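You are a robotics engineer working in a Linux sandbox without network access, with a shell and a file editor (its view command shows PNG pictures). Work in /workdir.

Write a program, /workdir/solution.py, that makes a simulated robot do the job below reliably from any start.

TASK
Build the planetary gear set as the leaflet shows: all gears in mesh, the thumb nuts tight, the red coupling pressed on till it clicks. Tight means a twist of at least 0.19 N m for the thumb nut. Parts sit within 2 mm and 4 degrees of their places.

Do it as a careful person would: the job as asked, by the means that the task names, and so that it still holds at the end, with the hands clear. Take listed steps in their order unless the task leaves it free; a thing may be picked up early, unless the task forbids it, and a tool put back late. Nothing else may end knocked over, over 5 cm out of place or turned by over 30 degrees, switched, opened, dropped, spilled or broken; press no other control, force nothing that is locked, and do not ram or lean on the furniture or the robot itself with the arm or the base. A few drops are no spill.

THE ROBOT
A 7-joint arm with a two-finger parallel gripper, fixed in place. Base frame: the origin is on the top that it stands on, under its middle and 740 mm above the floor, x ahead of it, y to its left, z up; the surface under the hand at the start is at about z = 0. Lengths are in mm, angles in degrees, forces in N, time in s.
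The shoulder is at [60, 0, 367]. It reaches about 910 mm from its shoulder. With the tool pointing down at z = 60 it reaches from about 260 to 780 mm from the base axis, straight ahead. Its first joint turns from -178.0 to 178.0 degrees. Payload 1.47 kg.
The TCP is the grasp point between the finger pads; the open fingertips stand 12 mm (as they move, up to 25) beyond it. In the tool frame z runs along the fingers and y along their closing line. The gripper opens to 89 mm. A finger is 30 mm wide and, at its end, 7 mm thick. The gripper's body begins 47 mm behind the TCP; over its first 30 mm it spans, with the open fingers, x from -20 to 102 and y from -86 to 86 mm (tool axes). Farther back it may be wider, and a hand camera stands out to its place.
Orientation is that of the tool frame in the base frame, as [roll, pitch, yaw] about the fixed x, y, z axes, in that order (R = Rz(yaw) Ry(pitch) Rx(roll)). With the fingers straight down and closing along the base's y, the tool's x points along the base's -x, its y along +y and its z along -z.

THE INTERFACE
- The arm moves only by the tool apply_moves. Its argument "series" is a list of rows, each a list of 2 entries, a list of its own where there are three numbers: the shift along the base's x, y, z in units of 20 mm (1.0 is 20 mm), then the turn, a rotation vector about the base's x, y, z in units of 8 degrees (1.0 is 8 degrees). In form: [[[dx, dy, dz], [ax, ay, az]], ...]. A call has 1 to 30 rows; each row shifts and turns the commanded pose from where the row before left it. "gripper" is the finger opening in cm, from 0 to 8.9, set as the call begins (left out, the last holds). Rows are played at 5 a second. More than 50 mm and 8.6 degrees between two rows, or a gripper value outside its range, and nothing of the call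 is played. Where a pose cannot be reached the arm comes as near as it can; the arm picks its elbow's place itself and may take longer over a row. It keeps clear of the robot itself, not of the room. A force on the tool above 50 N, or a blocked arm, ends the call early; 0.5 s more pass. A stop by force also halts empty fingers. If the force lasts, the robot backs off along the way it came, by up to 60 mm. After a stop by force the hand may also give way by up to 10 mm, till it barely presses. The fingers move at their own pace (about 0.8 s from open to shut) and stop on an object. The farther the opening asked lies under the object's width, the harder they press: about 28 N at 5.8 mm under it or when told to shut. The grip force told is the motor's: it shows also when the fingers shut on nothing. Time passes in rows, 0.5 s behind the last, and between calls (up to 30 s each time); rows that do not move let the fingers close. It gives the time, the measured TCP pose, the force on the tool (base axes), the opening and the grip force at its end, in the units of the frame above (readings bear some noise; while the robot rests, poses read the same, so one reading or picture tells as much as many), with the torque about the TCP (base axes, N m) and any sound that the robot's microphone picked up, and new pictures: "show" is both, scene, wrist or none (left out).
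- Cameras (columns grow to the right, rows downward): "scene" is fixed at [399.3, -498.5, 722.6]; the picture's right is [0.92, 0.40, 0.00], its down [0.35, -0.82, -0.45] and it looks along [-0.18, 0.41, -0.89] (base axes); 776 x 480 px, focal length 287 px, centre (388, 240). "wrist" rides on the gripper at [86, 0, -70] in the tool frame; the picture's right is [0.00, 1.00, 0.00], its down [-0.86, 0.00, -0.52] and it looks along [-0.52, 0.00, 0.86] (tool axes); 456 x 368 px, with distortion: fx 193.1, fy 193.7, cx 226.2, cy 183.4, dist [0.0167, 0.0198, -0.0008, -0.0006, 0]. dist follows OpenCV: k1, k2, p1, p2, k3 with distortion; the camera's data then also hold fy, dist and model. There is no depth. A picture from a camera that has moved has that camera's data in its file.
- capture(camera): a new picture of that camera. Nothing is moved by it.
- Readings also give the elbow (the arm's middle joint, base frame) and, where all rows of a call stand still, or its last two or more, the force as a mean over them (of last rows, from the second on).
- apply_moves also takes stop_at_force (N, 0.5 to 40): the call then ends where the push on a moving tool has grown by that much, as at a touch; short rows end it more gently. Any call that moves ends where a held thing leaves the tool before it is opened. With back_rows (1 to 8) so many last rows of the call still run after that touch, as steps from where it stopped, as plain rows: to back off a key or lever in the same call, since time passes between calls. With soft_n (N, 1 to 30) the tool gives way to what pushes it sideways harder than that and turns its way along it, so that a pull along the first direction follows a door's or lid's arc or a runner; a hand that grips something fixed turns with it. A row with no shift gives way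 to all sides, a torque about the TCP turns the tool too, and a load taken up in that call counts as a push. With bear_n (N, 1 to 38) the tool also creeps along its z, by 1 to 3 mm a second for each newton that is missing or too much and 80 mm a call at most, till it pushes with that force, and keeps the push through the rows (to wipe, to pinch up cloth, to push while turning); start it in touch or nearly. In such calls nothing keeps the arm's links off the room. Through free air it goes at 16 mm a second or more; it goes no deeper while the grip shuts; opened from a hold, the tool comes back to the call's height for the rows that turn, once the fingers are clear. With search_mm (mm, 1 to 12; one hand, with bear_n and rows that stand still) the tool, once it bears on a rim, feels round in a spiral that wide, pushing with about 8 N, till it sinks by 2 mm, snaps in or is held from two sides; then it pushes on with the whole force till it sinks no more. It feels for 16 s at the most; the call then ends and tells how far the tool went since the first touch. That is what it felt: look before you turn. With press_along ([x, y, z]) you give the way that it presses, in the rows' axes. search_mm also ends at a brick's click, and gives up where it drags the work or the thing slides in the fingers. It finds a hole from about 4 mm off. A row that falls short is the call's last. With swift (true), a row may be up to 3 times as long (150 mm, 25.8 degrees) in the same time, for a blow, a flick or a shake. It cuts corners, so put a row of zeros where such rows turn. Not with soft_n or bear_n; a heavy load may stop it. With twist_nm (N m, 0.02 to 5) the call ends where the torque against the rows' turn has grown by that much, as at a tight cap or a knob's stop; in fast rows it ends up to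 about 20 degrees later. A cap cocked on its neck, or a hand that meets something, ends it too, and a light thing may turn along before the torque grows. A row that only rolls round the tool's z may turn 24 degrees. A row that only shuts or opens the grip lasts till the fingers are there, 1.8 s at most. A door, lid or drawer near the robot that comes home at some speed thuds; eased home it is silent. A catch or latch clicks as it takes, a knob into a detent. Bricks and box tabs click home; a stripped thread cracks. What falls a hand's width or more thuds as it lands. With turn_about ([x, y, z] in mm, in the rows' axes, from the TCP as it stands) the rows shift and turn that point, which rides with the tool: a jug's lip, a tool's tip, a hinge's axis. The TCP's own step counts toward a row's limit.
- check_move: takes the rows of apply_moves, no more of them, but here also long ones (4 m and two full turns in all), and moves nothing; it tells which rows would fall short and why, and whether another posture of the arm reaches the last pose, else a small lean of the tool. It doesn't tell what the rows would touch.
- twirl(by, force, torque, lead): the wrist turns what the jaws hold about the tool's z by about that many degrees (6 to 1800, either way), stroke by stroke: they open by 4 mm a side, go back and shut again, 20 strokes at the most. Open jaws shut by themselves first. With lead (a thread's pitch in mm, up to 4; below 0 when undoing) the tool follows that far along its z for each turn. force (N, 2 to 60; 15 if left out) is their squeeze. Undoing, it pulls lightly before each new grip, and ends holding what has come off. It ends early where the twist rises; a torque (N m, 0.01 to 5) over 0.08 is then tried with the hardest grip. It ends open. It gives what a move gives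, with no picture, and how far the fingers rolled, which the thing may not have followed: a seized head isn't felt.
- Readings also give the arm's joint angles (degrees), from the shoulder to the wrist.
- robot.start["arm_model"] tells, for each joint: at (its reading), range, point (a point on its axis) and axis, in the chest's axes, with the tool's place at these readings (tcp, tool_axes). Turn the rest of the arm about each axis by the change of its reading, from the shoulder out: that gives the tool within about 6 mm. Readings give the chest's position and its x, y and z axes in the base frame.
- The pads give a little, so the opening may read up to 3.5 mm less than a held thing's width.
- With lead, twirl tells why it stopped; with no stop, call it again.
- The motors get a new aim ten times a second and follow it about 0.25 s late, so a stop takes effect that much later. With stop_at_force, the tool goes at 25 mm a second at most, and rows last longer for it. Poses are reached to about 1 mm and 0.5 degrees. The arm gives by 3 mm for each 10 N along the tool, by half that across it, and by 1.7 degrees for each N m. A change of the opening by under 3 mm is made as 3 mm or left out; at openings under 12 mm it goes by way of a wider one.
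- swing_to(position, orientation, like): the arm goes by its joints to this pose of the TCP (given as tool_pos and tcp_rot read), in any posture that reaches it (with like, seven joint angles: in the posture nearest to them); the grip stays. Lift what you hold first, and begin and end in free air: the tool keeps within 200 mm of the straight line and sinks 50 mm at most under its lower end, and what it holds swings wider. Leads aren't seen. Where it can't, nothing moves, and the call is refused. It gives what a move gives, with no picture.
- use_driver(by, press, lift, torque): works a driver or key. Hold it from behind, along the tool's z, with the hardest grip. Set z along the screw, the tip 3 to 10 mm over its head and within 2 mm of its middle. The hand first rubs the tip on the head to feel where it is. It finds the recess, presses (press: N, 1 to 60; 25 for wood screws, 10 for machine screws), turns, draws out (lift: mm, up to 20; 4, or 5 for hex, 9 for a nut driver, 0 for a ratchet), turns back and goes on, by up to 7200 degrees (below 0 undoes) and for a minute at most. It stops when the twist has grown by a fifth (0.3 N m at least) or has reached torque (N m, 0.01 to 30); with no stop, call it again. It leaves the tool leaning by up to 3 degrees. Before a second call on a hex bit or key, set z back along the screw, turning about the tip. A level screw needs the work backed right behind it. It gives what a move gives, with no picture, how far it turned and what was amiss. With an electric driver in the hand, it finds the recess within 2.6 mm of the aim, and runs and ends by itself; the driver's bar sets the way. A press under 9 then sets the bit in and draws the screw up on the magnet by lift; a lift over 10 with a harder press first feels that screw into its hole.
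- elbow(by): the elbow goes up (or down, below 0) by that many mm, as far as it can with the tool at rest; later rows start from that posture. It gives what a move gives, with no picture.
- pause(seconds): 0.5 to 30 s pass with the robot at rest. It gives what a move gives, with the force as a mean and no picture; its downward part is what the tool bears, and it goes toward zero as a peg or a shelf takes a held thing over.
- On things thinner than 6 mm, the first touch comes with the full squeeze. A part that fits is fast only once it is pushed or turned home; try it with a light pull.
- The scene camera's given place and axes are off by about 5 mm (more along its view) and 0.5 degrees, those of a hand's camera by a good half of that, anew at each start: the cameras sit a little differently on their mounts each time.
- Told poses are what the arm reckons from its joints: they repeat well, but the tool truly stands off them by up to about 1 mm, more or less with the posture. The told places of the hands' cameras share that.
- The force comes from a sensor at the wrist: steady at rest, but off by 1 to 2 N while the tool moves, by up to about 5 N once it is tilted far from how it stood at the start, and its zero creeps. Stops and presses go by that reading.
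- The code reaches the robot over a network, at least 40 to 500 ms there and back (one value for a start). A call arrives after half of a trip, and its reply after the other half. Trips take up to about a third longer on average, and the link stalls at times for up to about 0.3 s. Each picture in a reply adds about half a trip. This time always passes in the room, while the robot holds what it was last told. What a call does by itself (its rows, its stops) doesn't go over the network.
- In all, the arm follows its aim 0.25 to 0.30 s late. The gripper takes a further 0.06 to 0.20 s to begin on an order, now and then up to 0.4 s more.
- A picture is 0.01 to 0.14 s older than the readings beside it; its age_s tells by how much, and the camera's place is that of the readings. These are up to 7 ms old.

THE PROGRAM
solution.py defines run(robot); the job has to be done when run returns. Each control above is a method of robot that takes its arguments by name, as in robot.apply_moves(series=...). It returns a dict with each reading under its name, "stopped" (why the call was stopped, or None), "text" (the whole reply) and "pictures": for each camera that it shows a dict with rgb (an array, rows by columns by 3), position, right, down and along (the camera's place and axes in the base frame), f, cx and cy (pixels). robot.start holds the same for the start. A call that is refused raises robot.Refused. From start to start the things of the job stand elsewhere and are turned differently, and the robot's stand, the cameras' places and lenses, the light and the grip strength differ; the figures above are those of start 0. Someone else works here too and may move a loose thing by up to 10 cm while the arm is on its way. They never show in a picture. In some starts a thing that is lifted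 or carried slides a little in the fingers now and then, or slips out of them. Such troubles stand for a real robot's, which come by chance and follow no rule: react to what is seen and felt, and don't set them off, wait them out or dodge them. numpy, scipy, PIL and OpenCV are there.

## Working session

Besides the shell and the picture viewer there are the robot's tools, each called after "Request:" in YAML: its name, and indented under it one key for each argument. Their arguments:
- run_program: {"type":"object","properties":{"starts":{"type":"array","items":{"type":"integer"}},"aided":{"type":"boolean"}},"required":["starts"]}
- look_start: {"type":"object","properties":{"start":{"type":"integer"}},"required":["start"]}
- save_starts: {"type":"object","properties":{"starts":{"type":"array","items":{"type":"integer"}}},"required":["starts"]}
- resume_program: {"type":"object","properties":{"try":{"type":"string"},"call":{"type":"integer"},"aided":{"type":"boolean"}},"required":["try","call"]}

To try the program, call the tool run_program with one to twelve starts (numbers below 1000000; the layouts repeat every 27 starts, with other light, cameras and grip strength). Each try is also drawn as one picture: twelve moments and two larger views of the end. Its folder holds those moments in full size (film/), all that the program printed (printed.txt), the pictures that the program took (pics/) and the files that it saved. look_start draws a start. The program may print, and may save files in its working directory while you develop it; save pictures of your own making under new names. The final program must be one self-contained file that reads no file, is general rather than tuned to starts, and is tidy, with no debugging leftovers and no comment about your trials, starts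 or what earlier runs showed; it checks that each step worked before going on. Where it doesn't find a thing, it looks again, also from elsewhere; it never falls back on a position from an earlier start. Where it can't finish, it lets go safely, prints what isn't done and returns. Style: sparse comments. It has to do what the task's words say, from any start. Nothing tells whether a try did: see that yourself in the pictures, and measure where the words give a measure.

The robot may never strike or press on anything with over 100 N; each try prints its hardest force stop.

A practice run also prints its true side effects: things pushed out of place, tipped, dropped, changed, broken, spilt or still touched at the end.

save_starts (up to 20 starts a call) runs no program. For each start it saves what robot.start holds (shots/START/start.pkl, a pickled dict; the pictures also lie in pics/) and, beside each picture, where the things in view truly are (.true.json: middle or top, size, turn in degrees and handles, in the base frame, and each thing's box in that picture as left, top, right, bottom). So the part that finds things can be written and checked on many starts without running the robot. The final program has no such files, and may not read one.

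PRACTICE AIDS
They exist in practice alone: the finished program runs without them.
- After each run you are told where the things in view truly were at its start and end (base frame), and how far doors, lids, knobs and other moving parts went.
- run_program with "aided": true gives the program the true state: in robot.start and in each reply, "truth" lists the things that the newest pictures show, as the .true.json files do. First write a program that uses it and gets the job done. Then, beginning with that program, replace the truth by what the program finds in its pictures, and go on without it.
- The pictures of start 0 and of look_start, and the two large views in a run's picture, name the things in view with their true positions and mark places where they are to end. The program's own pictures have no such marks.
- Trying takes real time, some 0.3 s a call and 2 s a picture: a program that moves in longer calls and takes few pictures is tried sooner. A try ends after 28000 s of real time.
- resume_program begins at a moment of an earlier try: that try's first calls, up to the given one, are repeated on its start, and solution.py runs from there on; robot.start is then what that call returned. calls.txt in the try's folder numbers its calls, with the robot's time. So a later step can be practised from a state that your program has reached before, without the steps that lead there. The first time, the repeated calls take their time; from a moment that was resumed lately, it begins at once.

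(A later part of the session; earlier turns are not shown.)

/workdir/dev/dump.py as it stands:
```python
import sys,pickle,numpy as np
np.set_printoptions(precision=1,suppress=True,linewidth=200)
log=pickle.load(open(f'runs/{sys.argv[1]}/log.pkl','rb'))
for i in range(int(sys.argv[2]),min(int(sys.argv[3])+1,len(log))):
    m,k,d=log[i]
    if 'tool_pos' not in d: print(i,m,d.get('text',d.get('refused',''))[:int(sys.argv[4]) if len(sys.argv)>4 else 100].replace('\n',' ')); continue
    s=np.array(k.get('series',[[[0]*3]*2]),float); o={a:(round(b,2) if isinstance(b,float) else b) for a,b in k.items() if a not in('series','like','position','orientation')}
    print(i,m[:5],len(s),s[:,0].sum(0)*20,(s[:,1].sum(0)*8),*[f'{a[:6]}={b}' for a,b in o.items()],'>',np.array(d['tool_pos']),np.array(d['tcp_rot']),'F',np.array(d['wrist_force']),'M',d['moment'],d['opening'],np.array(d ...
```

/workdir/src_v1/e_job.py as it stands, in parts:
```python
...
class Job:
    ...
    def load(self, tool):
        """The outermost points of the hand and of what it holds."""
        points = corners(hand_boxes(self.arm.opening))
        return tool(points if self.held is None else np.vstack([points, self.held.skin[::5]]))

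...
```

```bash
cd /workdir && cat > dev/moved.py <<'E'
"""moved.py RUN name : calls at which the named thing's truth changed"""
import sys,pickle,numpy as np
for run in sys.argv[2:]:
    log=pickle.load(open(f'{run}/log.pkl','rb')); last=None; n=0
    for i,(m,k,d) in enumerate(log):
        for t in d.get('truth') or []:
            if t['name']==sys.argv[1]:
                c=np.array([*t['centre'],t['yaw']])
                if last is not None and abs(c-last[1]).max()>1.5 and n<4: n+=1; print(run,last[0],i,last[1],c,d.get('tool_pos'),d.get('tcp_rot'))
                if last is None or abs(c-last[1]).max()>1.5: last=[i,c]
                last[0]=i
E
python3 dev/moved.py leaflet runs/01[45]_*; python3 dev/dump.py 015_start22 135 141 | cut -c1-200; python3 -c "
import json; print([t for t in json.load(open('shots/22/pics/000_scene.true.json'))['things'] if t['name']=='leaflet'])"
```

```text
runs/015_start10 373 374 [173. 535. 133.  42.] [171. 537. 133.  43.] [275.9, 528.2, 107.5] [-179.9, -0.1, 57.8]
runs/015_start20 182 188 [ 432. -283.  133. -174.] [ 314. -241.  146. -136.] [258.2, 18.8, 150.4] [180.0, 22.1, 5.6]
runs/015_start20 193 194 [ 314. -241.  146. -136.] [ 316. -242.  146. -138.] [506.1, -37.2, 189.9] [-179.7, -21.9, 5.3]
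runs/015_start20 281 282 [ 316. -242.  146. -138.] [ 314. -241.  146. -138.] [505.8, -37.2, 189.5] [179.9, -22.1, 5.9]
runs/015_start22 136 137 [ 562. -423.  133.  180.] [ 559. -429.  133. -179.] [237.8, -309.9, 91.0] [-179.9, 30.1, -97.3]
135 apply 1 [0. 0. 0.] [0. 0. 0.] show=wrist > [530.8  -5.2 109.8] [179.8  -5.2  -0.7] F [0.4 0.2 0. ] M [-0.03, 0.05, -0.02] 69.7 [ -7  21   6 133  -6  21   4] 
136 check_move every row is in reach
137 apply 15 [-293.1 -305.1  -18.2] [ 23.7  20.4 -96.6] grippe=1.9 > [ 237.8 -309.9   91. ] [-179.9   30.1  -97.3] F [1.2 0.5 0.4] M [-0.09, 0.14, 0.08] 19.0 [-49  26 -19 127  27  58   9] 
138 apply 7 [ -0.1  -0.4 -30.8] [-0.1  0.1  0.1] stop_a=8 > [ 237.5 -310.3   60.1] [-179.9   30.   -97.2] F [1.2 0.4 0.5] M [-0.07, 0.14, 0.08] 19.0 [-50  31 -18 126  30  55   6] 
139 apply 1 [0. 0. 0.] [0. 0. 0.] show=wrist > [ 237.4 -310.3   60.2] [-179.9   30.   -97.2] F [1.1 0.4 0.5] M [-0.08, 0.13, 0.07] 19.0 [-50  31 -18 126  30  55   6] 
140 apply 1 [0. 0. 0.] [0. 0. 0.] grippe=2.5 > [ 237.4 -310.3   60.2] [-179.9   30.   -97.2] F [1.1 0.4 0.4] M [-0.07, 0.12, 0.07] 25.2 [-50  31 -18 126  30  55   6] 
141 apply 4 [ 0.  0. 40.] [0. 0. 0.] > [ 237.7 -310.3  100.4] [-179.9   30.   -97.2] F [1.2 0.5 0.4] M [-0.08, 0.13, 0.07] 25.2 [-48  25 -20 127  26  59   9] 
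[{'name': 'leaflet', 'centre': [562.0, -423.0, 133.0], 'size': [420.0, 193.0, 265.0], 'yaw': 180.0, 'tilt': 0, 'foot_top_z': [0.0, 265.0], 'box': [547, 90, 751, 242]}]
```

View /workdir/shots/22/pics/000_scene.png

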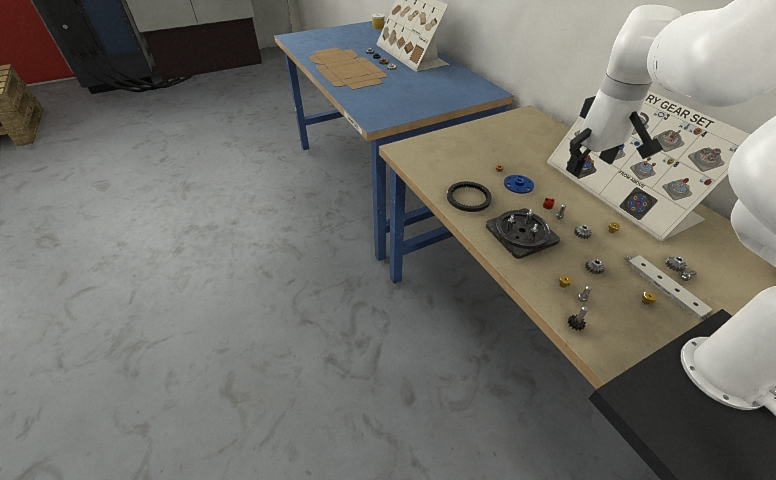

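```bash
cd /workdir; ls; wc -l src/*.py dev/*.py; cat src/a_geom.py
```

```text
dev
pics
runs
shots
solution.py
src
src_v1
src_v2
start0
   275 src/a_geom.py
   382 src/b_vision.py
   147 src/c_arm.py
   311 src/d_plan.py
   550 src/e_job.py
    80 dev/aid.py
    65 dev/base.py
    18 dev/cam.py
     8 dev/dump.py
    21 dev/e1.py
    21 dev/head.py
    14 dev/kin0.py
    84 dev/meas.py
    58 dev/mesh.py
   135 dev/mock.py
    14 dev/mont.py
    11 dev/moved.py
    21 dev/off.py
   103 dev/phys.py
    23 dev/plan.py
    21 dev/rec.py
    15 dev/ringh.py
    28 dev/ringt.py
    42 dev/sect.py
    32 dev/surv.py
    23 dev/t1.py
    24 dev/t2.py
    16 dev/t3.py
    12 dev/t4.py
  2554 total
"""Builds the planetary gear set in the leaflet's order. Units: mm, degrees, N."""
from dataclasses import dataclass, field
from functools import cached_property
from itertools import product

import cv2
import numpy as np
from scipy.spatial.transform import Rotation

EYE3 = np.eye(3)
UP = EYE3[2]


class Trouble(Exception):
    """A step did not work out."""


class Slip(Trouble):
    """A part has left the fingers."""


# ---------------------------------------------------------------- geometry

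def turn(vector):
    return Rotation.from_rotvec(np.radians(vector)).as_matrix()


def turn_between(a, b):
    return np.degrees(Rotation.from_matrix(b @ a.T).as_rotvec())


def spin(angle):
    return turn([0, 0, angle])


def wrap(angle, period=360.0):
    return (angle + period / 2) % period - period / 2


def bearing(v):
    return float(np.degrees(np.arctan2(v[1], v[0])))


def polar(radius, angle, z=0.0):
    a = np.radians(angle)
    return np.stack(np.broadcast_arrays(radius * np.cos(a), radius * np.sin(a), z), -1)


def unit(v):
    return v / (np.linalg.norm(v, axis=-1, keepdims=True) + 1e-12)


def level_gap(a, b):
    return np.linalg.norm((np.asarray(a) - b)[..., :2], axis=-1)


def ramp(x, zero, one):
    return np.clip((x - zero) / (one - zero), 0, 1).astype(np.float32)


def grid(*axes):
    return np.stack(np.meshgrid(*axes, indexing="ij"), -1).reshape(-1, len(axes)).astype(float)


def disc(radius, step):
    ticks = np.arange(-(radius // step), radius // step + 1) * step
    points = grid(ticks, ticks, [0])
    return points[np.linalg.norm(points, axis=1) <= radius + 1e-6]


@dataclass
class Pose:
    p: np.ndarray
    R: np.ndarray = field(default_factory=lambda: EYE3)

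    def __call__(self, points):
        return np.asarray(points, float) @ self.R.T + self.p

    def __matmul__(self, other):
        return Pose(self(other.p), self.R @ other.R)

    def inverse(self):
        return Pose(-self.p @ self.R, self.R.T)

    def moved(self, shift=0.0, rotation=(0, 0, 0)):
        return Pose(self.p + shift, turn(rotation) @ self.R)

    @property
    def axis(self):
        return self.R[:, 2]

    @property
    def yaw(self):
        return bearing(self.R[:, 1]) - 90

    @property
    def lean(self):
        return float(np.degrees(np.arccos(np.clip(self.R[2, 2], -1, 1))))


# ---------------------------------------------------------------- the parts

STEEL, DARK, GOLD, BRONZE, RED, BLUE, BENCH = range(7)
FLOOR_Z, SEAT_Z, POST_Z, STUD_Z = 14.0, 21.5, 47.0, 65.0
PIN_SPOTS = polar(33.75, np.array([90.0, 210.0, 330.0]))
POST_SPOTS = polar(36.0, np.array([30.0, 150.0, 270.0]))
TEETH = {"ring": 42, "planet": 15, "sun": 12}


def circle(radius, z, at=(0, 0, 0)):
    """Edge samples: rows of point and tangent."""
    angles = np.linspace(0, 360, int(np.clip(radius * 3, 20, 72)), endpoint=False)
    return np.hstack([polar(radius, angles, z) + at, polar(1.0, angles + 90)])


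def flanks(count, z, profile):
    """Edge samples on tooth flanks; the profile lists radius and half width."""
    profile = np.array(profile, float)
    one = np.c_[(profile[1:] + profile[:-1]) / 2, np.full(len(profile) - 1, z),
                unit(np.diff(profile, axis=0)), np.zeros(len(profile) - 1)]
    tooth = np.vstack([one, one * [1, -1, 1, 1, -1, 1]]).reshape(-1, 3)
    return np.vstack([(tooth @ spin(360 * k / count).T).reshape(-1, 6) for k in range(count)])


def square(half, z):
    side = np.array([[half, y, z, 0, 1, 0] for y in np.linspace(-half + 14, half - 14, 14)])
    return np.vstack([(side.reshape(-1, 3) @ spin(90 * k).T).reshape(-1, 6) for k in range(4)])


class Shape:
    """Upright cylinders (x, y, radius, bottom, top, bore, colour, smooth) and sharp edges."""

    def __init__(self, solids, edges):
        self.solids = np.array(solids, float).reshape(-1, 8)
        self.edges = np.vstack(edges)
        self.radius = float((np.hypot(*self.solids[:, :2].T) + self.solids[:, 2]).max())
        self.height = float(self.solids[:, 4].max())

    def plus(self, other, pose):
        solids = other.solids.copy()
        solids[:, :2] = pose(solids[:, :3] * [1, 1, 0])[:, :2]
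        solids[:, 3:5] += pose.p[2]
        edges = np.hstack([pose(other.edges[:, :3]), other.edges[:, 3:] @ pose.R.T])
        return Shape(np.vstack([self.solids, solids]), [self.edges, edges])

    def behind(self, other, pose):
        """This shape, partly hidden by another whose own edges do not count."""
        solids = self.plus(other, pose).solids
        solids[len(self.solids):, 7] = 0
        return Shape(solids, [self.edges])

    def cast(self, eye, rays):
        """First hit of each ray: how far along it, which solid, and the normal there."""
        x, y, radius, bottom, top, bore = self.solids.T[:6, :, None]
        ox, oy = eye[0] - x, eye[1] - y
        dx, dy, dz = rays.T
        dz = np.where(abs(dz) < 1e-9, 1e-9, dz)
        a, b = dx * dx + dy * dy + 1e-12, ox * dx + oy * dy

        def crossing(r):
            square_root = np.sqrt(np.maximum(b * b - a * (ox * ox + oy * oy - r * r), 0))
            return (-b - square_root) / a, (-b + square_root) / a

        (near, far), (bore_near, bore_far) = crossing(radius), crossing(bore)
        low, high = (bottom - eye[2]) / dz, (top - eye[2]) / dz
        cap = np.minimum(low, high)
        enter, leave = np.maximum(near, cap), np.minimum(far, np.maximum(low, high))
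        inside = (bore_near < enter) & (enter < bore_far)
        enter = np.where(inside, bore_far, enter)
        enter = np.where(enter < leave, enter, np.inf)
        which, each = enter.argmin(0), np.arange(len(rays))
        depth = enter[which, each]
        t = np.where(np.isfinite(depth), depth, 0)
        normal = unit(np.c_[ox[which, 0] + t * dx, oy[which, 0] + t * dy, 0 * t])
        on_cap = depth == cap[which, each]
        normal[on_cap] = -np.sign(dz[on_cap, None]) * UP
        normal[inside[which, each]] = 0
        return depth, which, normal

    def outline(self, eye):
        """The edges and flank contours that an eye (in the shape's frame) sees."""
        rows = [self.edges]
        for x, y, radius, bottom, top, _, _, smooth in self.solids:
            away = eye[:2] - (x, y)
            if smooth and np.hypot(*away) > 1.5 * radius:
                half = np.degrees(np.arccos(radius / np.hypot(*away)))
                steep = np.hypot(*away) / np.linalg.norm([*away, eye[2] - top])
                heights = np.linspace(bottom, top, int((top - bottom) * steep / 1.5) + 2)[1:-1]
                for side in (-half, half):
                    points = polar(radius, bearing(away) + side, heights) + (x, y, 0)
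                    rows.append(np.hstack([points, np.tile(UP, (len(points), 1))]))
        rows = np.vstack(rows)
        rays = rows[:, :3] - eye
        seen = self.cast(eye, rays)[0] > 1 - 0.8 / np.linalg.norm(rays, axis=1)
        return rows[seen]

    @cached_property
    def skin(self):
        """Points spread over the surface."""
        points = [self.edges[:, :3]]
        for x, y, radius, bottom, top, bore in self.solids[:, :6]:
            inner = bore if bore > 20 else 0
            rounds = [(radius, z) for z in np.linspace(bottom, top, int((top - bottom) / 4) + 2)]
            rounds += [(r, z) for r in np.arange(inner, radius, 6) for z in (bottom, top)]
            points += [polar(r, np.linspace(0, 360, int(np.clip(r * 3, 1, 90)), endpoint=False), z) + (x, y, 0)
                       for r, z in rounds]
        return np.vstack(points)


def turned(steps, bore=0.0, edges=()):
    """A round part from its steps (radius, bottom, top, colour, smooth)."""
    rims = [circle(r, z) for r, bottom, top, _, smooth in steps if smooth for z in (bottom, top)]
    return Shape([(0, 0, r, bottom, top, bore, colour, smooth)
                  for r, bottom, top, colour, smooth in steps], rims + list(edges))


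SHAPES = {
    "ring": turned([(64.8, 0, 14, DARK, 1)], 55.5, [flanks(42, 14, [(51, 3.0), (55, 0.9)])]),
    "bush": turned([(8.9, 0, 7.5, BRONZE, 1), (12, 7.5, 14.4, BRONZE, 1)], 6, [circle(4.6, 13.5)]),
    "pin": turned([(4.6, 0, 9, STEEL, 0), (10, 9, 16.2, STEEL, 1), (6, 16.2, 48, STEEL, 1),
                   (4.4, 48, 50, STEEL, 0)], 0, [circle(4.2, 50)]),
    "planet": turned([(17.5, 0, 14, STEEL, 0), (11, 14, 24.6, STEEL, 1)], 7,
                     [circle(6, 23.8), flanks(15, 14, [(16.2, 1.9), (18.6, 1.6), (21, 0.5)])]),
    "sun": turned([(4.5, 0, 10, STEEL, 0), (14.5, 10, 24, DARK, 0), (6, 24, 67.5, STEEL, 1),
                   (4.6, 67.5, 69, STEEL, 0)], 0,
                  [flanks(12, 24, [(12.4, 1.9), (14.8, 1.7), (17.2, 0.5)])]),
    "cover": turned([(45.6, 0, 6, BLUE, 1), (15, 6, 17.6, BLUE, 1)], 7,
                    [circle(6.1, 16.8)] + [circle(6.4, 6, at) for at in PIN_SPOTS]
                    + [circle(3.5, 6, at) for at in POST_SPOTS]),
    "nut": turned([(7, 0, 13, GOLD, 1), (12.4, 13, 23.4, GOLD, 1)], 4, [circle(2.6, 22.5)]),
    "coupling": turned([(14, 0, 19.6, RED, 1), (11, 19.6, 25.5, RED, 0)]),
    "carrier": Shape(
        [(0, 0, 72, 0, FLOOR_Z, 0, DARK, 0), (0, 0, 70, FLOOR_Z, SEAT_Z, 57, DARK, 0),
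         (0, 0, 70, SEAT_Z, 25.5, 66.5, DARK, 0)]
        + [(*at[:2], 7.9, FLOOR_Z, POST_Z, 0, DARK, 1) for at in POST_SPOTS]
        + [(*at[:2], 3, POST_Z, STUD_Z, 0, STEEL, 0) for at in POST_SPOTS],
        [square(72, FLOOR_Z), circle(9.05, FLOOR_Z), circle(57, SEAT_Z)]
        + [circle(4.87, FLOOR_Z, at) for at in PIN_SPOTS]
        + [circle(7.7, POST_Z, at) for at in POST_SPOTS]),
}
COUNTS = {"ring": 1, "bush": 1, "pin": 3, "planet": 3, "sun": 1, "cover": 1, "nut": 3, "coupling": 1}
# The turn after which a part looks the same.
PERIODS = {"ring": 360 / 42, "planet": 24.0, "sun": 30.0, "cover": 120.0, "carrier": 360.0}
# How a part can rest on the bench: the lean of its axis and the height of its foot's middle.
RESTS = {"ring": [(0, 0)], "cover": [(0, 0)], "bush": [(0, 0), (180, 15), (90, 12), (70, 8.5)],
         "pin": [(0, 0), (97, 11.5)], "planet": [(0, 0), (180, 25), (90, 21)],
         "sun": [(0, 0), (0, 5), (104, 22.3)], "nut": [(0, 0), (180, 24), (90, 12.5), (68, 6.5)],
         "coupling": [(0, 0), (180, 26), (90, 14)]}


@dataclass(eq=False)
class Thing:
    kind: str
    pose: Pose
    score: float = 0.0

    @property
    def shape(self):
        return SHAPES[self.kind]

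    @property
    def middle(self):
        return self.pose([0, 0, min(self.shape.height / 2, 25)])

    @property
    def upright(self):
        return self.pose.lean < 20

    @property
    def lying(self):
        return 20 <= self.pose.lean < 160

    @property
    def skin(self):
        return self.pose(self.shape.skin)
```

```bash
cd /workdir; cat src/b_vision.py
```

```text
# ---------------------------------------------------------------- vision

def tip_reach(opening):
    """How far the fingertips stand beyond the TCP."""
    return float(np.sqrt(55.0 ** 2 - (opening / 2 - 9) ** 2) - 30)


def finger_boxes(opening, pad=0.0):
    """Corners of the fingers and their knuckles, in the tool frame."""
    y, z = opening / 2, tip_reach(opening)
    boxes = []
    for side in (-1, 1):
        for slices in ([(15, y, y + 7, z), (16, y, y + 13, z - 42)],
                       [(16, y, y + 20, z - 40), (20, y, y + 25, z - 52), (20, y + 10, 88, -50)]):
            boxes.append(np.array([[sx * (half + pad), side * edge, height + pad]
                                   for half, inner, outer, height in slices for sx in (-1, 1)
                                   for edge in (inner - pad, outer + pad)]))
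    return boxes


class View:
    """A picture with its camera; tool and opening are given for the hand's camera."""

    def __init__(self, picture, mount=None, tool=None, opening=None):
        self.rgb = np.asarray(picture["rgb"])
        u, _, vt = np.linalg.svd(np.array([picture[k] for k in ("right", "down", "along")], float).T)
        self.told = Pose(np.array(picture["position"], float), u @ vt)
        self.focal = np.array([picture["f"], picture.get("fy", picture["f"])])
        self.centre = np.array([picture["cx"], picture["cy"]])
        self.dist = np.array(picture.get("dist", np.zeros(5)), float)
        self.tool, self.opening = tool, opening
        self.remount(np.zeros(6) if mount is None else mount)

    def remount(self, mount):
        self.camera = self.told @ Pose(mount[:3], turn(mount[3:]))
        self.eye = self.camera.p

    def pixel(self, points):
        q = (points - self.eye) @ self.camera.R
        depth = np.maximum(q[..., 2], 1e-3)
        x, y = np.clip(q[..., 0] / depth, -3, 3), np.clip(q[..., 1] / depth, -3, 3)
        k1, k2, p1, p2, k3 = self.dist
        r = x * x + y * y
        gain = 1 + r * (k1 + r * (k2 + r * k3))
        bent = np.stack([x * gain + 2 * p1 * x * y + p2 * (r + 2 * x * x),
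                         y * gain + 2 * p2 * x * y + p1 * (r + 2 * y * y)], -1)
        return bent * self.focal + self.centre

    @staticmethod
    def sample(image, pixels):
        flat = pixels.reshape(-1, 2).astype(np.float32)
        padded = np.vstack([flat, np.zeros((1024 - len(flat) % 1024, 2), np.float32)])
        out = cv2.remap(image, padded.reshape(-1, 1024, 2), None, cv2.INTER_LINEAR)
        return out.reshape(len(padded), -1)[:len(flat)].reshape(pixels.shape[:-1] + image.shape[2:])

    @cached_property
    def clear(self):
        """1 where the hand is not in the picture."""
        mask = np.zeros(self.rgb.shape[:2], np.uint8)
        mask[3:-3, 3:-3] = 1
        if self.tool is not None:
            body = grid([21], [-60, 0, 60], [-47, -62])
            for box in finger_boxes(self.opening, 0.8) + [body]:
                hull = cv2.convexHull(self.pixel(self.tool(box)).round().astype(np.int32))
                cv2.fillConvexPoly(mask, hull, 0)
            mask[int(self.pixel(self.tool([20, 0, -47]))[1]) - 10:] = 0
        return mask.astype(np.float32)

    @cached_property
    def tones(self):
        return cv2.GaussianBlur(np.sqrt(self.rgb.astype(np.float32) / 255), (0, 0), 0.6)

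    @cached_property
    def colours(self):
        """How much each pixel looks like each material, judged against the bench's own colour."""
        r, g, b = cv2.split(cv2.GaussianBlur(self.rgb.astype(np.float32), (0, 0), 0.7) + 4)
        light, red, warm = np.log((r + g + b) / 3), np.log(r / g), np.log((r + g) / 2 / b)
        lit = (light > np.log(55)) & (self.clear > 0)
        # The bench is the warmest of the picture's large even areas.
        counts, bins = np.histogram(warm[lit & (abs(red - 0.08) < 0.15)], 80, (-0.15, 0.65))
        counts = np.convolve(counts, np.ones(7), "same")
        peaks = [k for k in range(80) if counts[k] == counts[max(k - 5, 0):k + 6].max()
                 and counts[k] >= 0.2 * counts.max()]
        bench = lit & (abs(warm - bins[peaks[-1]]) < 0.06)
        if bench.sum() < 200:
            return np.zeros((7,) + light.shape, np.float32)
        weight = bench.astype(np.float32)

        def beside(image):
            blur = lambda a: cv2.blur(cv2.blur(a, (31, 31)), (31, 31))
            return image - (blur(image * weight) + 0.02 * np.median(image[bench])) / (blur(weight) + 0.02)

        light, red, warm = beside(light), beside(red), beside(warm)
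        blue = ramp(warm, -0.5, -0.75)
        vivid = ramp(warm, 0.12, 0.3)
        is_red = ramp(red, 0.55, 0.8)
        orange = ramp(red / np.maximum(warm, 0.1), 0.27, 0.42)
        dull = (1 - blue) * (1 - is_red) * (1 - vivid)
        grey = np.maximum(ramp(warm, -0.05, -0.13), ramp(light, -0.7, -1.0))
        glare = ramp(light, 0.25, 0.45)
        return np.stack([
            dull * np.maximum(grey, glare), dull * grey * ramp(light, -0.05, -0.35),
            np.maximum(vivid * (1 - orange) * (1 - is_red), 0.7 * glare),
            np.maximum(vivid * orange * (1 - is_red), 0.7 * glare), is_red, blue,
            dull * (1 - np.maximum(grey, glare))]) * self.clear

    def edges(self, shape, pose):
        """The shape's visible edge points, with their pixels and normals in the picture."""
        rows = shape.outline(pose.inverse()(self.eye))
        points = pose(rows[:, :3])
        pixels = self.pixel(points)
        along = unit(self.pixel(points + 0.1 * rows[:, 3:] @ pose.R.T) - pixels)
        seen = self.sample(self.clear, pixels) > 0.99
        return points[seen], pixels[seen], along[seen][:, ::-1] * (1, -1)

    def sharpness(self, pixels, normals):
        """Contrast across an edge less the contrast along it, from 0 to 1."""
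        step = lambda d: np.linalg.norm(
            self.sample(self.tones, pixels + d) - self.sample(self.tones, pixels - d), axis=-1)
        contrast = np.maximum(step(0.8 * normals) - step(0.8 * normals[..., ::-1] * (1, -1)), 0)
        return contrast / (contrast + 0.05)

    def snap(self, pixels, normals, span):
        """Offsets along the normals to the nearest strong edges, and how far to trust them."""
        steps = np.arange(-span - 0.75, span + 0.76, 0.25)
        tones = self.sample(self.tones, pixels[:, None] + steps[:, None] * normals[:, None])
        slope, steps = np.linalg.norm(tones[:, 4:] - tones[:, :-4], axis=2), steps[2:-2]
        before, middle, after = slope[:, :-2], slope[:, 1:-1], slope[:, 2:]
        peaks = middle * ((middle >= before) & (middle > after))
        best = (peaks * np.exp(-0.7 * (steps[1:-1] / span) ** 2)).argmax(1)
        a, b, c, peak = (m[np.arange(len(best)), best] for m in (before, middle, after, peaks))
        fine = np.clip((a - c) / np.minimum(a - 2 * b + c, -1e-9) / 8, -0.25, 0.25)
        return steps[1:-1][best] + fine, peak ** 2 / (peak ** 2 + 0.04 ** 2)


def edge_scores(views, shape, pose, shifts=np.zeros((1, 3))):
    total, count = np.zeros(len(shifts)), 0
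    for view in views:
        points, _, normals = view.edges(shape, pose)
        pixels = view.pixel(points + shifts[:, None])
        total += (view.sharpness(pixels, normals) * view.sample(view.clear, pixels)).sum(1)
        count += len(points)
    return total / max(count, 25)


def edge_search(views, shape, poses, shifts):
    scores = np.array([edge_scores(views, shape, pose, shifts) for pose in poses])
    i, j = np.unravel_index(scores.argmax(), scores.shape)
    return poses[i].moved(shifts[j])


def robust_step(slopes, offsets, trust, span, prior):
    """One weighted Gauss-Newton step for unknowns that are scaled to unit uncertainty."""
    step = np.zeros(len(prior))
    for _ in range(4):
        weight = trust / (1 + ((offsets - slopes @ step) / (span / 3)) ** 2)
        step = np.linalg.solve((slopes.T * weight) @ slopes + np.eye(len(prior)),
                               (slopes.T * weight) @ offsets - prior)
    return step


def edge_fit(views, shape, pose, freedom, spans=(3, 2, 1.5, 1.5), pivot=(0, 0, 0)):
    """Draws a shape onto its edges. Freedom lists the likely shifts and turns, in rows of six."""
    freedom = np.array(freedom, float)
    lift = Pose(np.array(pivot, float))
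    total = np.zeros(len(freedom))
    for span in spans:
        slopes, offsets, trust = [], [], []
        for view in views:
            points, pixels, normals = view.edges(shape, pose)
            arms = points - pose(lift.p)
            slopes.append(np.array([
                ((view.pixel(points + 0.01 * (f[:3] + np.cross(np.radians(f[3:]), arms))) - pixels)
                 * normals).sum(1) * 100 for f in freedom]).T)
            offset, weight = view.snap(pixels, normals, span)
            offsets.append(offset)
            trust.append(weight)
        step = robust_step(np.vstack(slopes), np.hstack(offsets), np.hstack(trust), span, total)
        total += step
        change = step @ freedom
        pose = (pose @ lift).moved(change[:3], change[3:]) @ lift.inverse()
    return pose


def freedom(x=0.0, y=0.0, z=0.0, roll=0.0, pitch=0.0, yaw=0.0, axes=EYE3):
    rows = np.diag([x, y, z, roll, pitch, yaw])
    return (rows[rows.any(1)].reshape(-1, 3) @ axes.T).reshape(-1, 6)


def fit_mount(views, pose):
    """Finds how the hand's camera really sits, from pictures of the bare carrier."""
    shape = SHAPES["carrier"]
    scale = np.array([3, 3, 3, 0.4, 0.4, 0.4, 20, 20, 20])
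    placed = lambda v: pose.moved([v[6], v[7], 0], [0, 0, v[8]])
    total = np.zeros(9)
    for span in (30, 4, 3, 2, 1.5, 1.5):
        slopes, offsets, trust = [], [], []
        for view in views:
            view.remount((total * scale)[:6])
            points, pixels, normals = view.edges(shape, placed(total * scale))
            points = placed(total * scale).inverse()(points)
            if total.any():
                offset, weight = view.snap(pixels, normals, span)
            else:
                alone = edge_search([view], shape, [pose], disc(18, 1.5))
                alone = edge_fit([view], shape, alone, freedom(3, 3, 3, yaw=3))
                offset, weight = ((view.pixel(alone(points)) - pixels) * normals).sum(1), np.ones(len(points))
            columns = []
            for nudged in (total + 0.01 * np.eye(9)) * scale:
                view.remount(nudged[:6])
                columns.append(((view.pixel(placed(nudged)(points)) - pixels) * normals).sum(1) * 100)
            slopes.append(np.array(columns).T)
            offsets.append(offset)
            trust.append(weight)
        total += robust_step(np.vstack(slopes), np.hstack(offsets), np.hstack(trust), span, total)
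    for view in views:
        view.remount((total * scale)[:6])
    return edge_scores(views, shape, placed(total * scale))[0], (total * scale)[:6], placed(total * scale)


def colour_scores(views, shape, pose, shifts):
    """How well each solid shows its colour, and how little of it there is all around."""
    centre = pose([0, 0, shape.height / 2])
    half = np.hypot(shape.radius, shape.height / 2) + 9
    ticks = np.linspace(-half, half, 45)
    band = np.ones((2 * int(round(2.5 / (ticks[1] - ticks[0]))) + 1,) * 2, np.uint8)
    band = band if band.size > 1 else np.ones((3, 3), np.uint8)
    local = pose.inverse()
    total, weights = np.zeros(len(shifts)), np.zeros(len(shifts))
    for view in views:
        distance = np.linalg.norm(centre - view.eye)
        sight = (centre - view.eye) / distance
        if sight[2] > -0.4 or view.sample(view.clear, view.pixel(centre)) < 0.5:
            continue
        right = unit(np.cross(sight, [0.01, 0.02, 1]))
        points = centre + grid(ticks, ticks) @ np.array([right, np.cross(sight, right)])
        depth, which, normal = shape.cast(local(view.eye), (points - view.eye) @ pose.R)
        hit = np.isfinite(depth)
        grown = cv2.dilate(hit.reshape(45, 45).astype(np.uint8), band)
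        around = (cv2.dilate(grown, band) > grown).ravel()
        colour = shape.solids[which, 6].astype(int)
        rise = (normal @ pose.R.T)[:, 2]
        # Steep steel faces mirror the bench.
        solid = hit & normal.any(1) & ((rise > 0.5) | (colour != STEEL))
        if not solid.any():
            continue
        slide = (view.pixel(centre + shifts) - view.pixel(centre))[:, None]

        def share(image, chosen):
            pixels = view.pixel(points[chosen]) + slide
            seen = view.sample(view.clear, pixels).sum(1)
            return view.sample(image, pixels).sum(1) / np.maximum(seen, 1), seen / chosen.sum()

        inside, area = 0.0, 0.0
        for k in np.unique(which[solid]):
            chosen = solid & (which == k)
            value, seen = share(view.colours[int(shape.solids[k, 6])], chosen)
            inside, area = inside + value * seen * chosen.sum() ** 0.5, area + seen * chosen.sum() ** 0.5
        outside, seen = share(view.colours[np.bincount(colour[solid]).argmax()], around)
        weight = seen ** 3 / distance ** 2
        total += weight * (inside / np.maximum(area, 1e-6) - outside * (1 + (20 < pose.lean < 160)))
        weights += weight
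    return total / (weights + 0.15 / 300 ** 2)


def bench_share(views, points, colour=BENCH):
    """In what share of the views that show them the points have this colour behind them."""
    shown, seen = np.zeros(len(points)), np.zeros(len(points))
    for view in views:
        pixels = view.pixel(points)
        weight = (np.maximum(view.eye[2] - points[:, 2], 0) / np.linalg.norm(view.eye - points, axis=1)) ** 3
        shown += weight * view.sample(view.colours[colour], pixels)
        seen += weight * view.sample(view.clear, pixels)
    return shown / (seen + 1e-3), seen


def best_fit(views, kind, spot, lean, foot):
    """The place and heading near a spot at which a part's colours fit best."""
    shape, shifts = SHAPES[kind], disc(21 if lean % 180 else 9, 3)
    poses = [Pose(UP * foot, spin(heading) @ turn([0, lean, 0]))
             for heading in (np.arange(0, 360, 20) if lean % 180 else [0])]
    poses = [pose.moved((spot - Thing(kind, pose).middle) * (1, 1, 0)) for pose in poses]
    scores = np.array([colour_scores(views, shape, pose, shifts) for pose in poses])
    i, j = np.unravel_index(scores.argmax(), scores.shape)
    pose, shifts = poses[i].moved(shifts[j]), disc(3, 1)
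    scores = colour_scores(views, shape, pose, shifts)
    return Thing(kind, pose.moved(shifts[scores.argmax()]), float(scores.max()))


def plan_peaks(views, colour, z, radius, centre, half, bore):
    """Spots where a disc of this colour at this height stands out from its surroundings."""
    step = 3.0 if radius < 30 else 5.0
    ticks = np.arange(-half, half, step)
    points = grid(ticks + centre[0], ticks + centre[1], [z])
    share, _ = bench_share(views, points, colour)
    reach = np.arange(-((radius + 16) // step), (radius + 16) // step + 1) * step
    r = np.hypot(*np.meshgrid(reach, reach))
    inner = (r <= radius) & (r >= bore)
    outer = ((r > radius + 6) & (r < radius + 16)) | (r < bore - 6)
    response = cv2.filter2D(share.reshape(len(ticks), -1), -1, inner / inner.sum() - outer / outer.sum())
    peaks = np.flatnonzero((response == cv2.dilate(response, np.ones((9, 9), np.uint8))) & (response > 0.12))
    return points[peaks[np.argsort(-response.ravel()[peaks])]] * (1, 1, 0)


def detect(views, kind, centre, plausible):
    """Rated candidates for a kind of part on the bench, in each way that it can rest."""
    solids = SHAPES[kind].solids
    _, _, radius, _, top, bore, colour, _ = solids[solids[:, 2].argmax()]
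    spots = [spot for spot in plan_peaks(views, int(colour), top, radius, centre, 520, bore * (bore > 20))
             if plausible(spot, radius)][:8 + 4 * COUNTS[kind]]
    found = []
    for lean, foot in RESTS[kind]:
        fits = [best_fit(nearest(views, spot), kind, spot, lean, foot) for spot in spots]
        fits = sorted((fit for fit in fits if fit.score > 0.3), key=lambda fit: -fit.score)
        found += [appraise(nearest(views, fit.middle), fit, 2.5) for fit in fits[:COUNTS[kind] + 3]]
    return found


def nearest(views, point):
    showing = [view for view in views if view.sample(view.clear, view.pixel(point)) > 0.5]
    return sorted(showing, key=lambda view: np.linalg.norm(view.eye - point))[:4]


def spun(pose, angles):
    return [pose @ Pose(np.zeros(3), spin(angle)) for angle in angles]


def appraise(views, thing, reach):
    """Draws a resting part onto its edges and rates it by both its edges and its colours."""
    if not views:
        return Thing(thing.kind, thing.pose)
    shape, period, middle = thing.shape, PERIODS.get(thing.kind), thing.middle
    poses = spun(thing.pose, np.arange(0, period, min(period / 8, 4)) if period else [0])
    if thing.lying:
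        poses = [Pose(middle, spin(a)) @ pose.moved(-middle) for pose in poses[::2] for a in (-10, -5, 0, 5, 10)]
    pose = edge_search(views, shape, poses, disc(reach, max(reach / 6, 0.75)))
    pose = edge_fit(views, shape, pose, freedom(1.5, 1.5, yaw=3 if thing.lying or period else 0),
                    (2, 1.5, 1.5), thing.pose.inverse()(middle))
    score = edge_scores(views, shape, pose) + colour_scores(views, shape, pose, np.zeros((1, 3)))
    return Thing(thing.kind, pose, float(score[0]))


def holds(view, held):
    """Two guesses at a held part's pose in the tool frame: near the last one, and slid or swivelled."""
    tool, shape, pose = view.tool, held.shape, view.tool @ held.pose
    axes = spin(bearing(tool.R[:, 1]) + 90)
    pivot = held.pose.inverse()([0, 0, 18])
    shifts = lambda along, z: grid(np.arange(-along, along + 0.5), [-1, 0, 1], z) @ axes.T

    def swivelled(poses, angles, axis):
        centre = pose(pivot)
        return [Pose(centre, turn(tool.R[:, axis] * angle)) @ each.moved(-centre) for each in poses for angle in angles]

    if held.kind == "ring":
        # The pads settle between its teeth, and its far side droops.
        free = freedom(1, 0.5, 0.4, 1.5, 1.5, 1, axes)
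        drooping = swivelled(spun(pose, np.arange(-4.2, 4.3, 1.05)), (-3, -1.5, 0, 1.5, 3), 0)
        pose = edge_search([view], shape, drooping, shifts(4, [0]))
    else:
        pivot = UP * np.clip(pivot[2], 0, shape.height)
        free = freedom(0.7, 0.6, 0.5, 0.5, 1.5, 2 * (held.kind in PERIODS), axes)
        free = free if pose.lean < 20 else free[:5]
    slid = edge_search([view], shape, swivelled([pose], range(-24, 25, 4), 1), shifts(1, np.arange(-14, 2)))
    return [tool.inverse() @ edge_fit([view], shape, start, free * (1, 1, gain, 1, 1, 1), pivot=pivot)
            for start, gain in ((pose, 1), (slid, 3))]


def carrier_spot(view):
    """The likeliest place of a large dark thing with bench around it, and its rating."""
    ticks, reach = np.arange(-800, 800, 8.0), np.arange(-128, 129, 8.0)
    points, r = grid(ticks, ticks, [10]), np.hypot(*np.meshgrid(reach, reach))
    pixels = view.pixel(points)

    def share(colour, zone, least):
        mean = lambda image: cv2.filter2D(view.sample(image, pixels).reshape(len(ticks), -1), -1, zone / zone.sum())
        return (mean(view.colours[colour]) / np.maximum(mean(view.clear), least)).ravel()

    scores = share(DARK, r < 68, 0.7) * share(BENCH, (r > 100) & (r < 128), 0.6)
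    scores *= abs(np.hypot(*points[:, :2].T) - 540) < 240
    return float(scores.max()), points[scores.argmax()] * (1, 1, 0)
```

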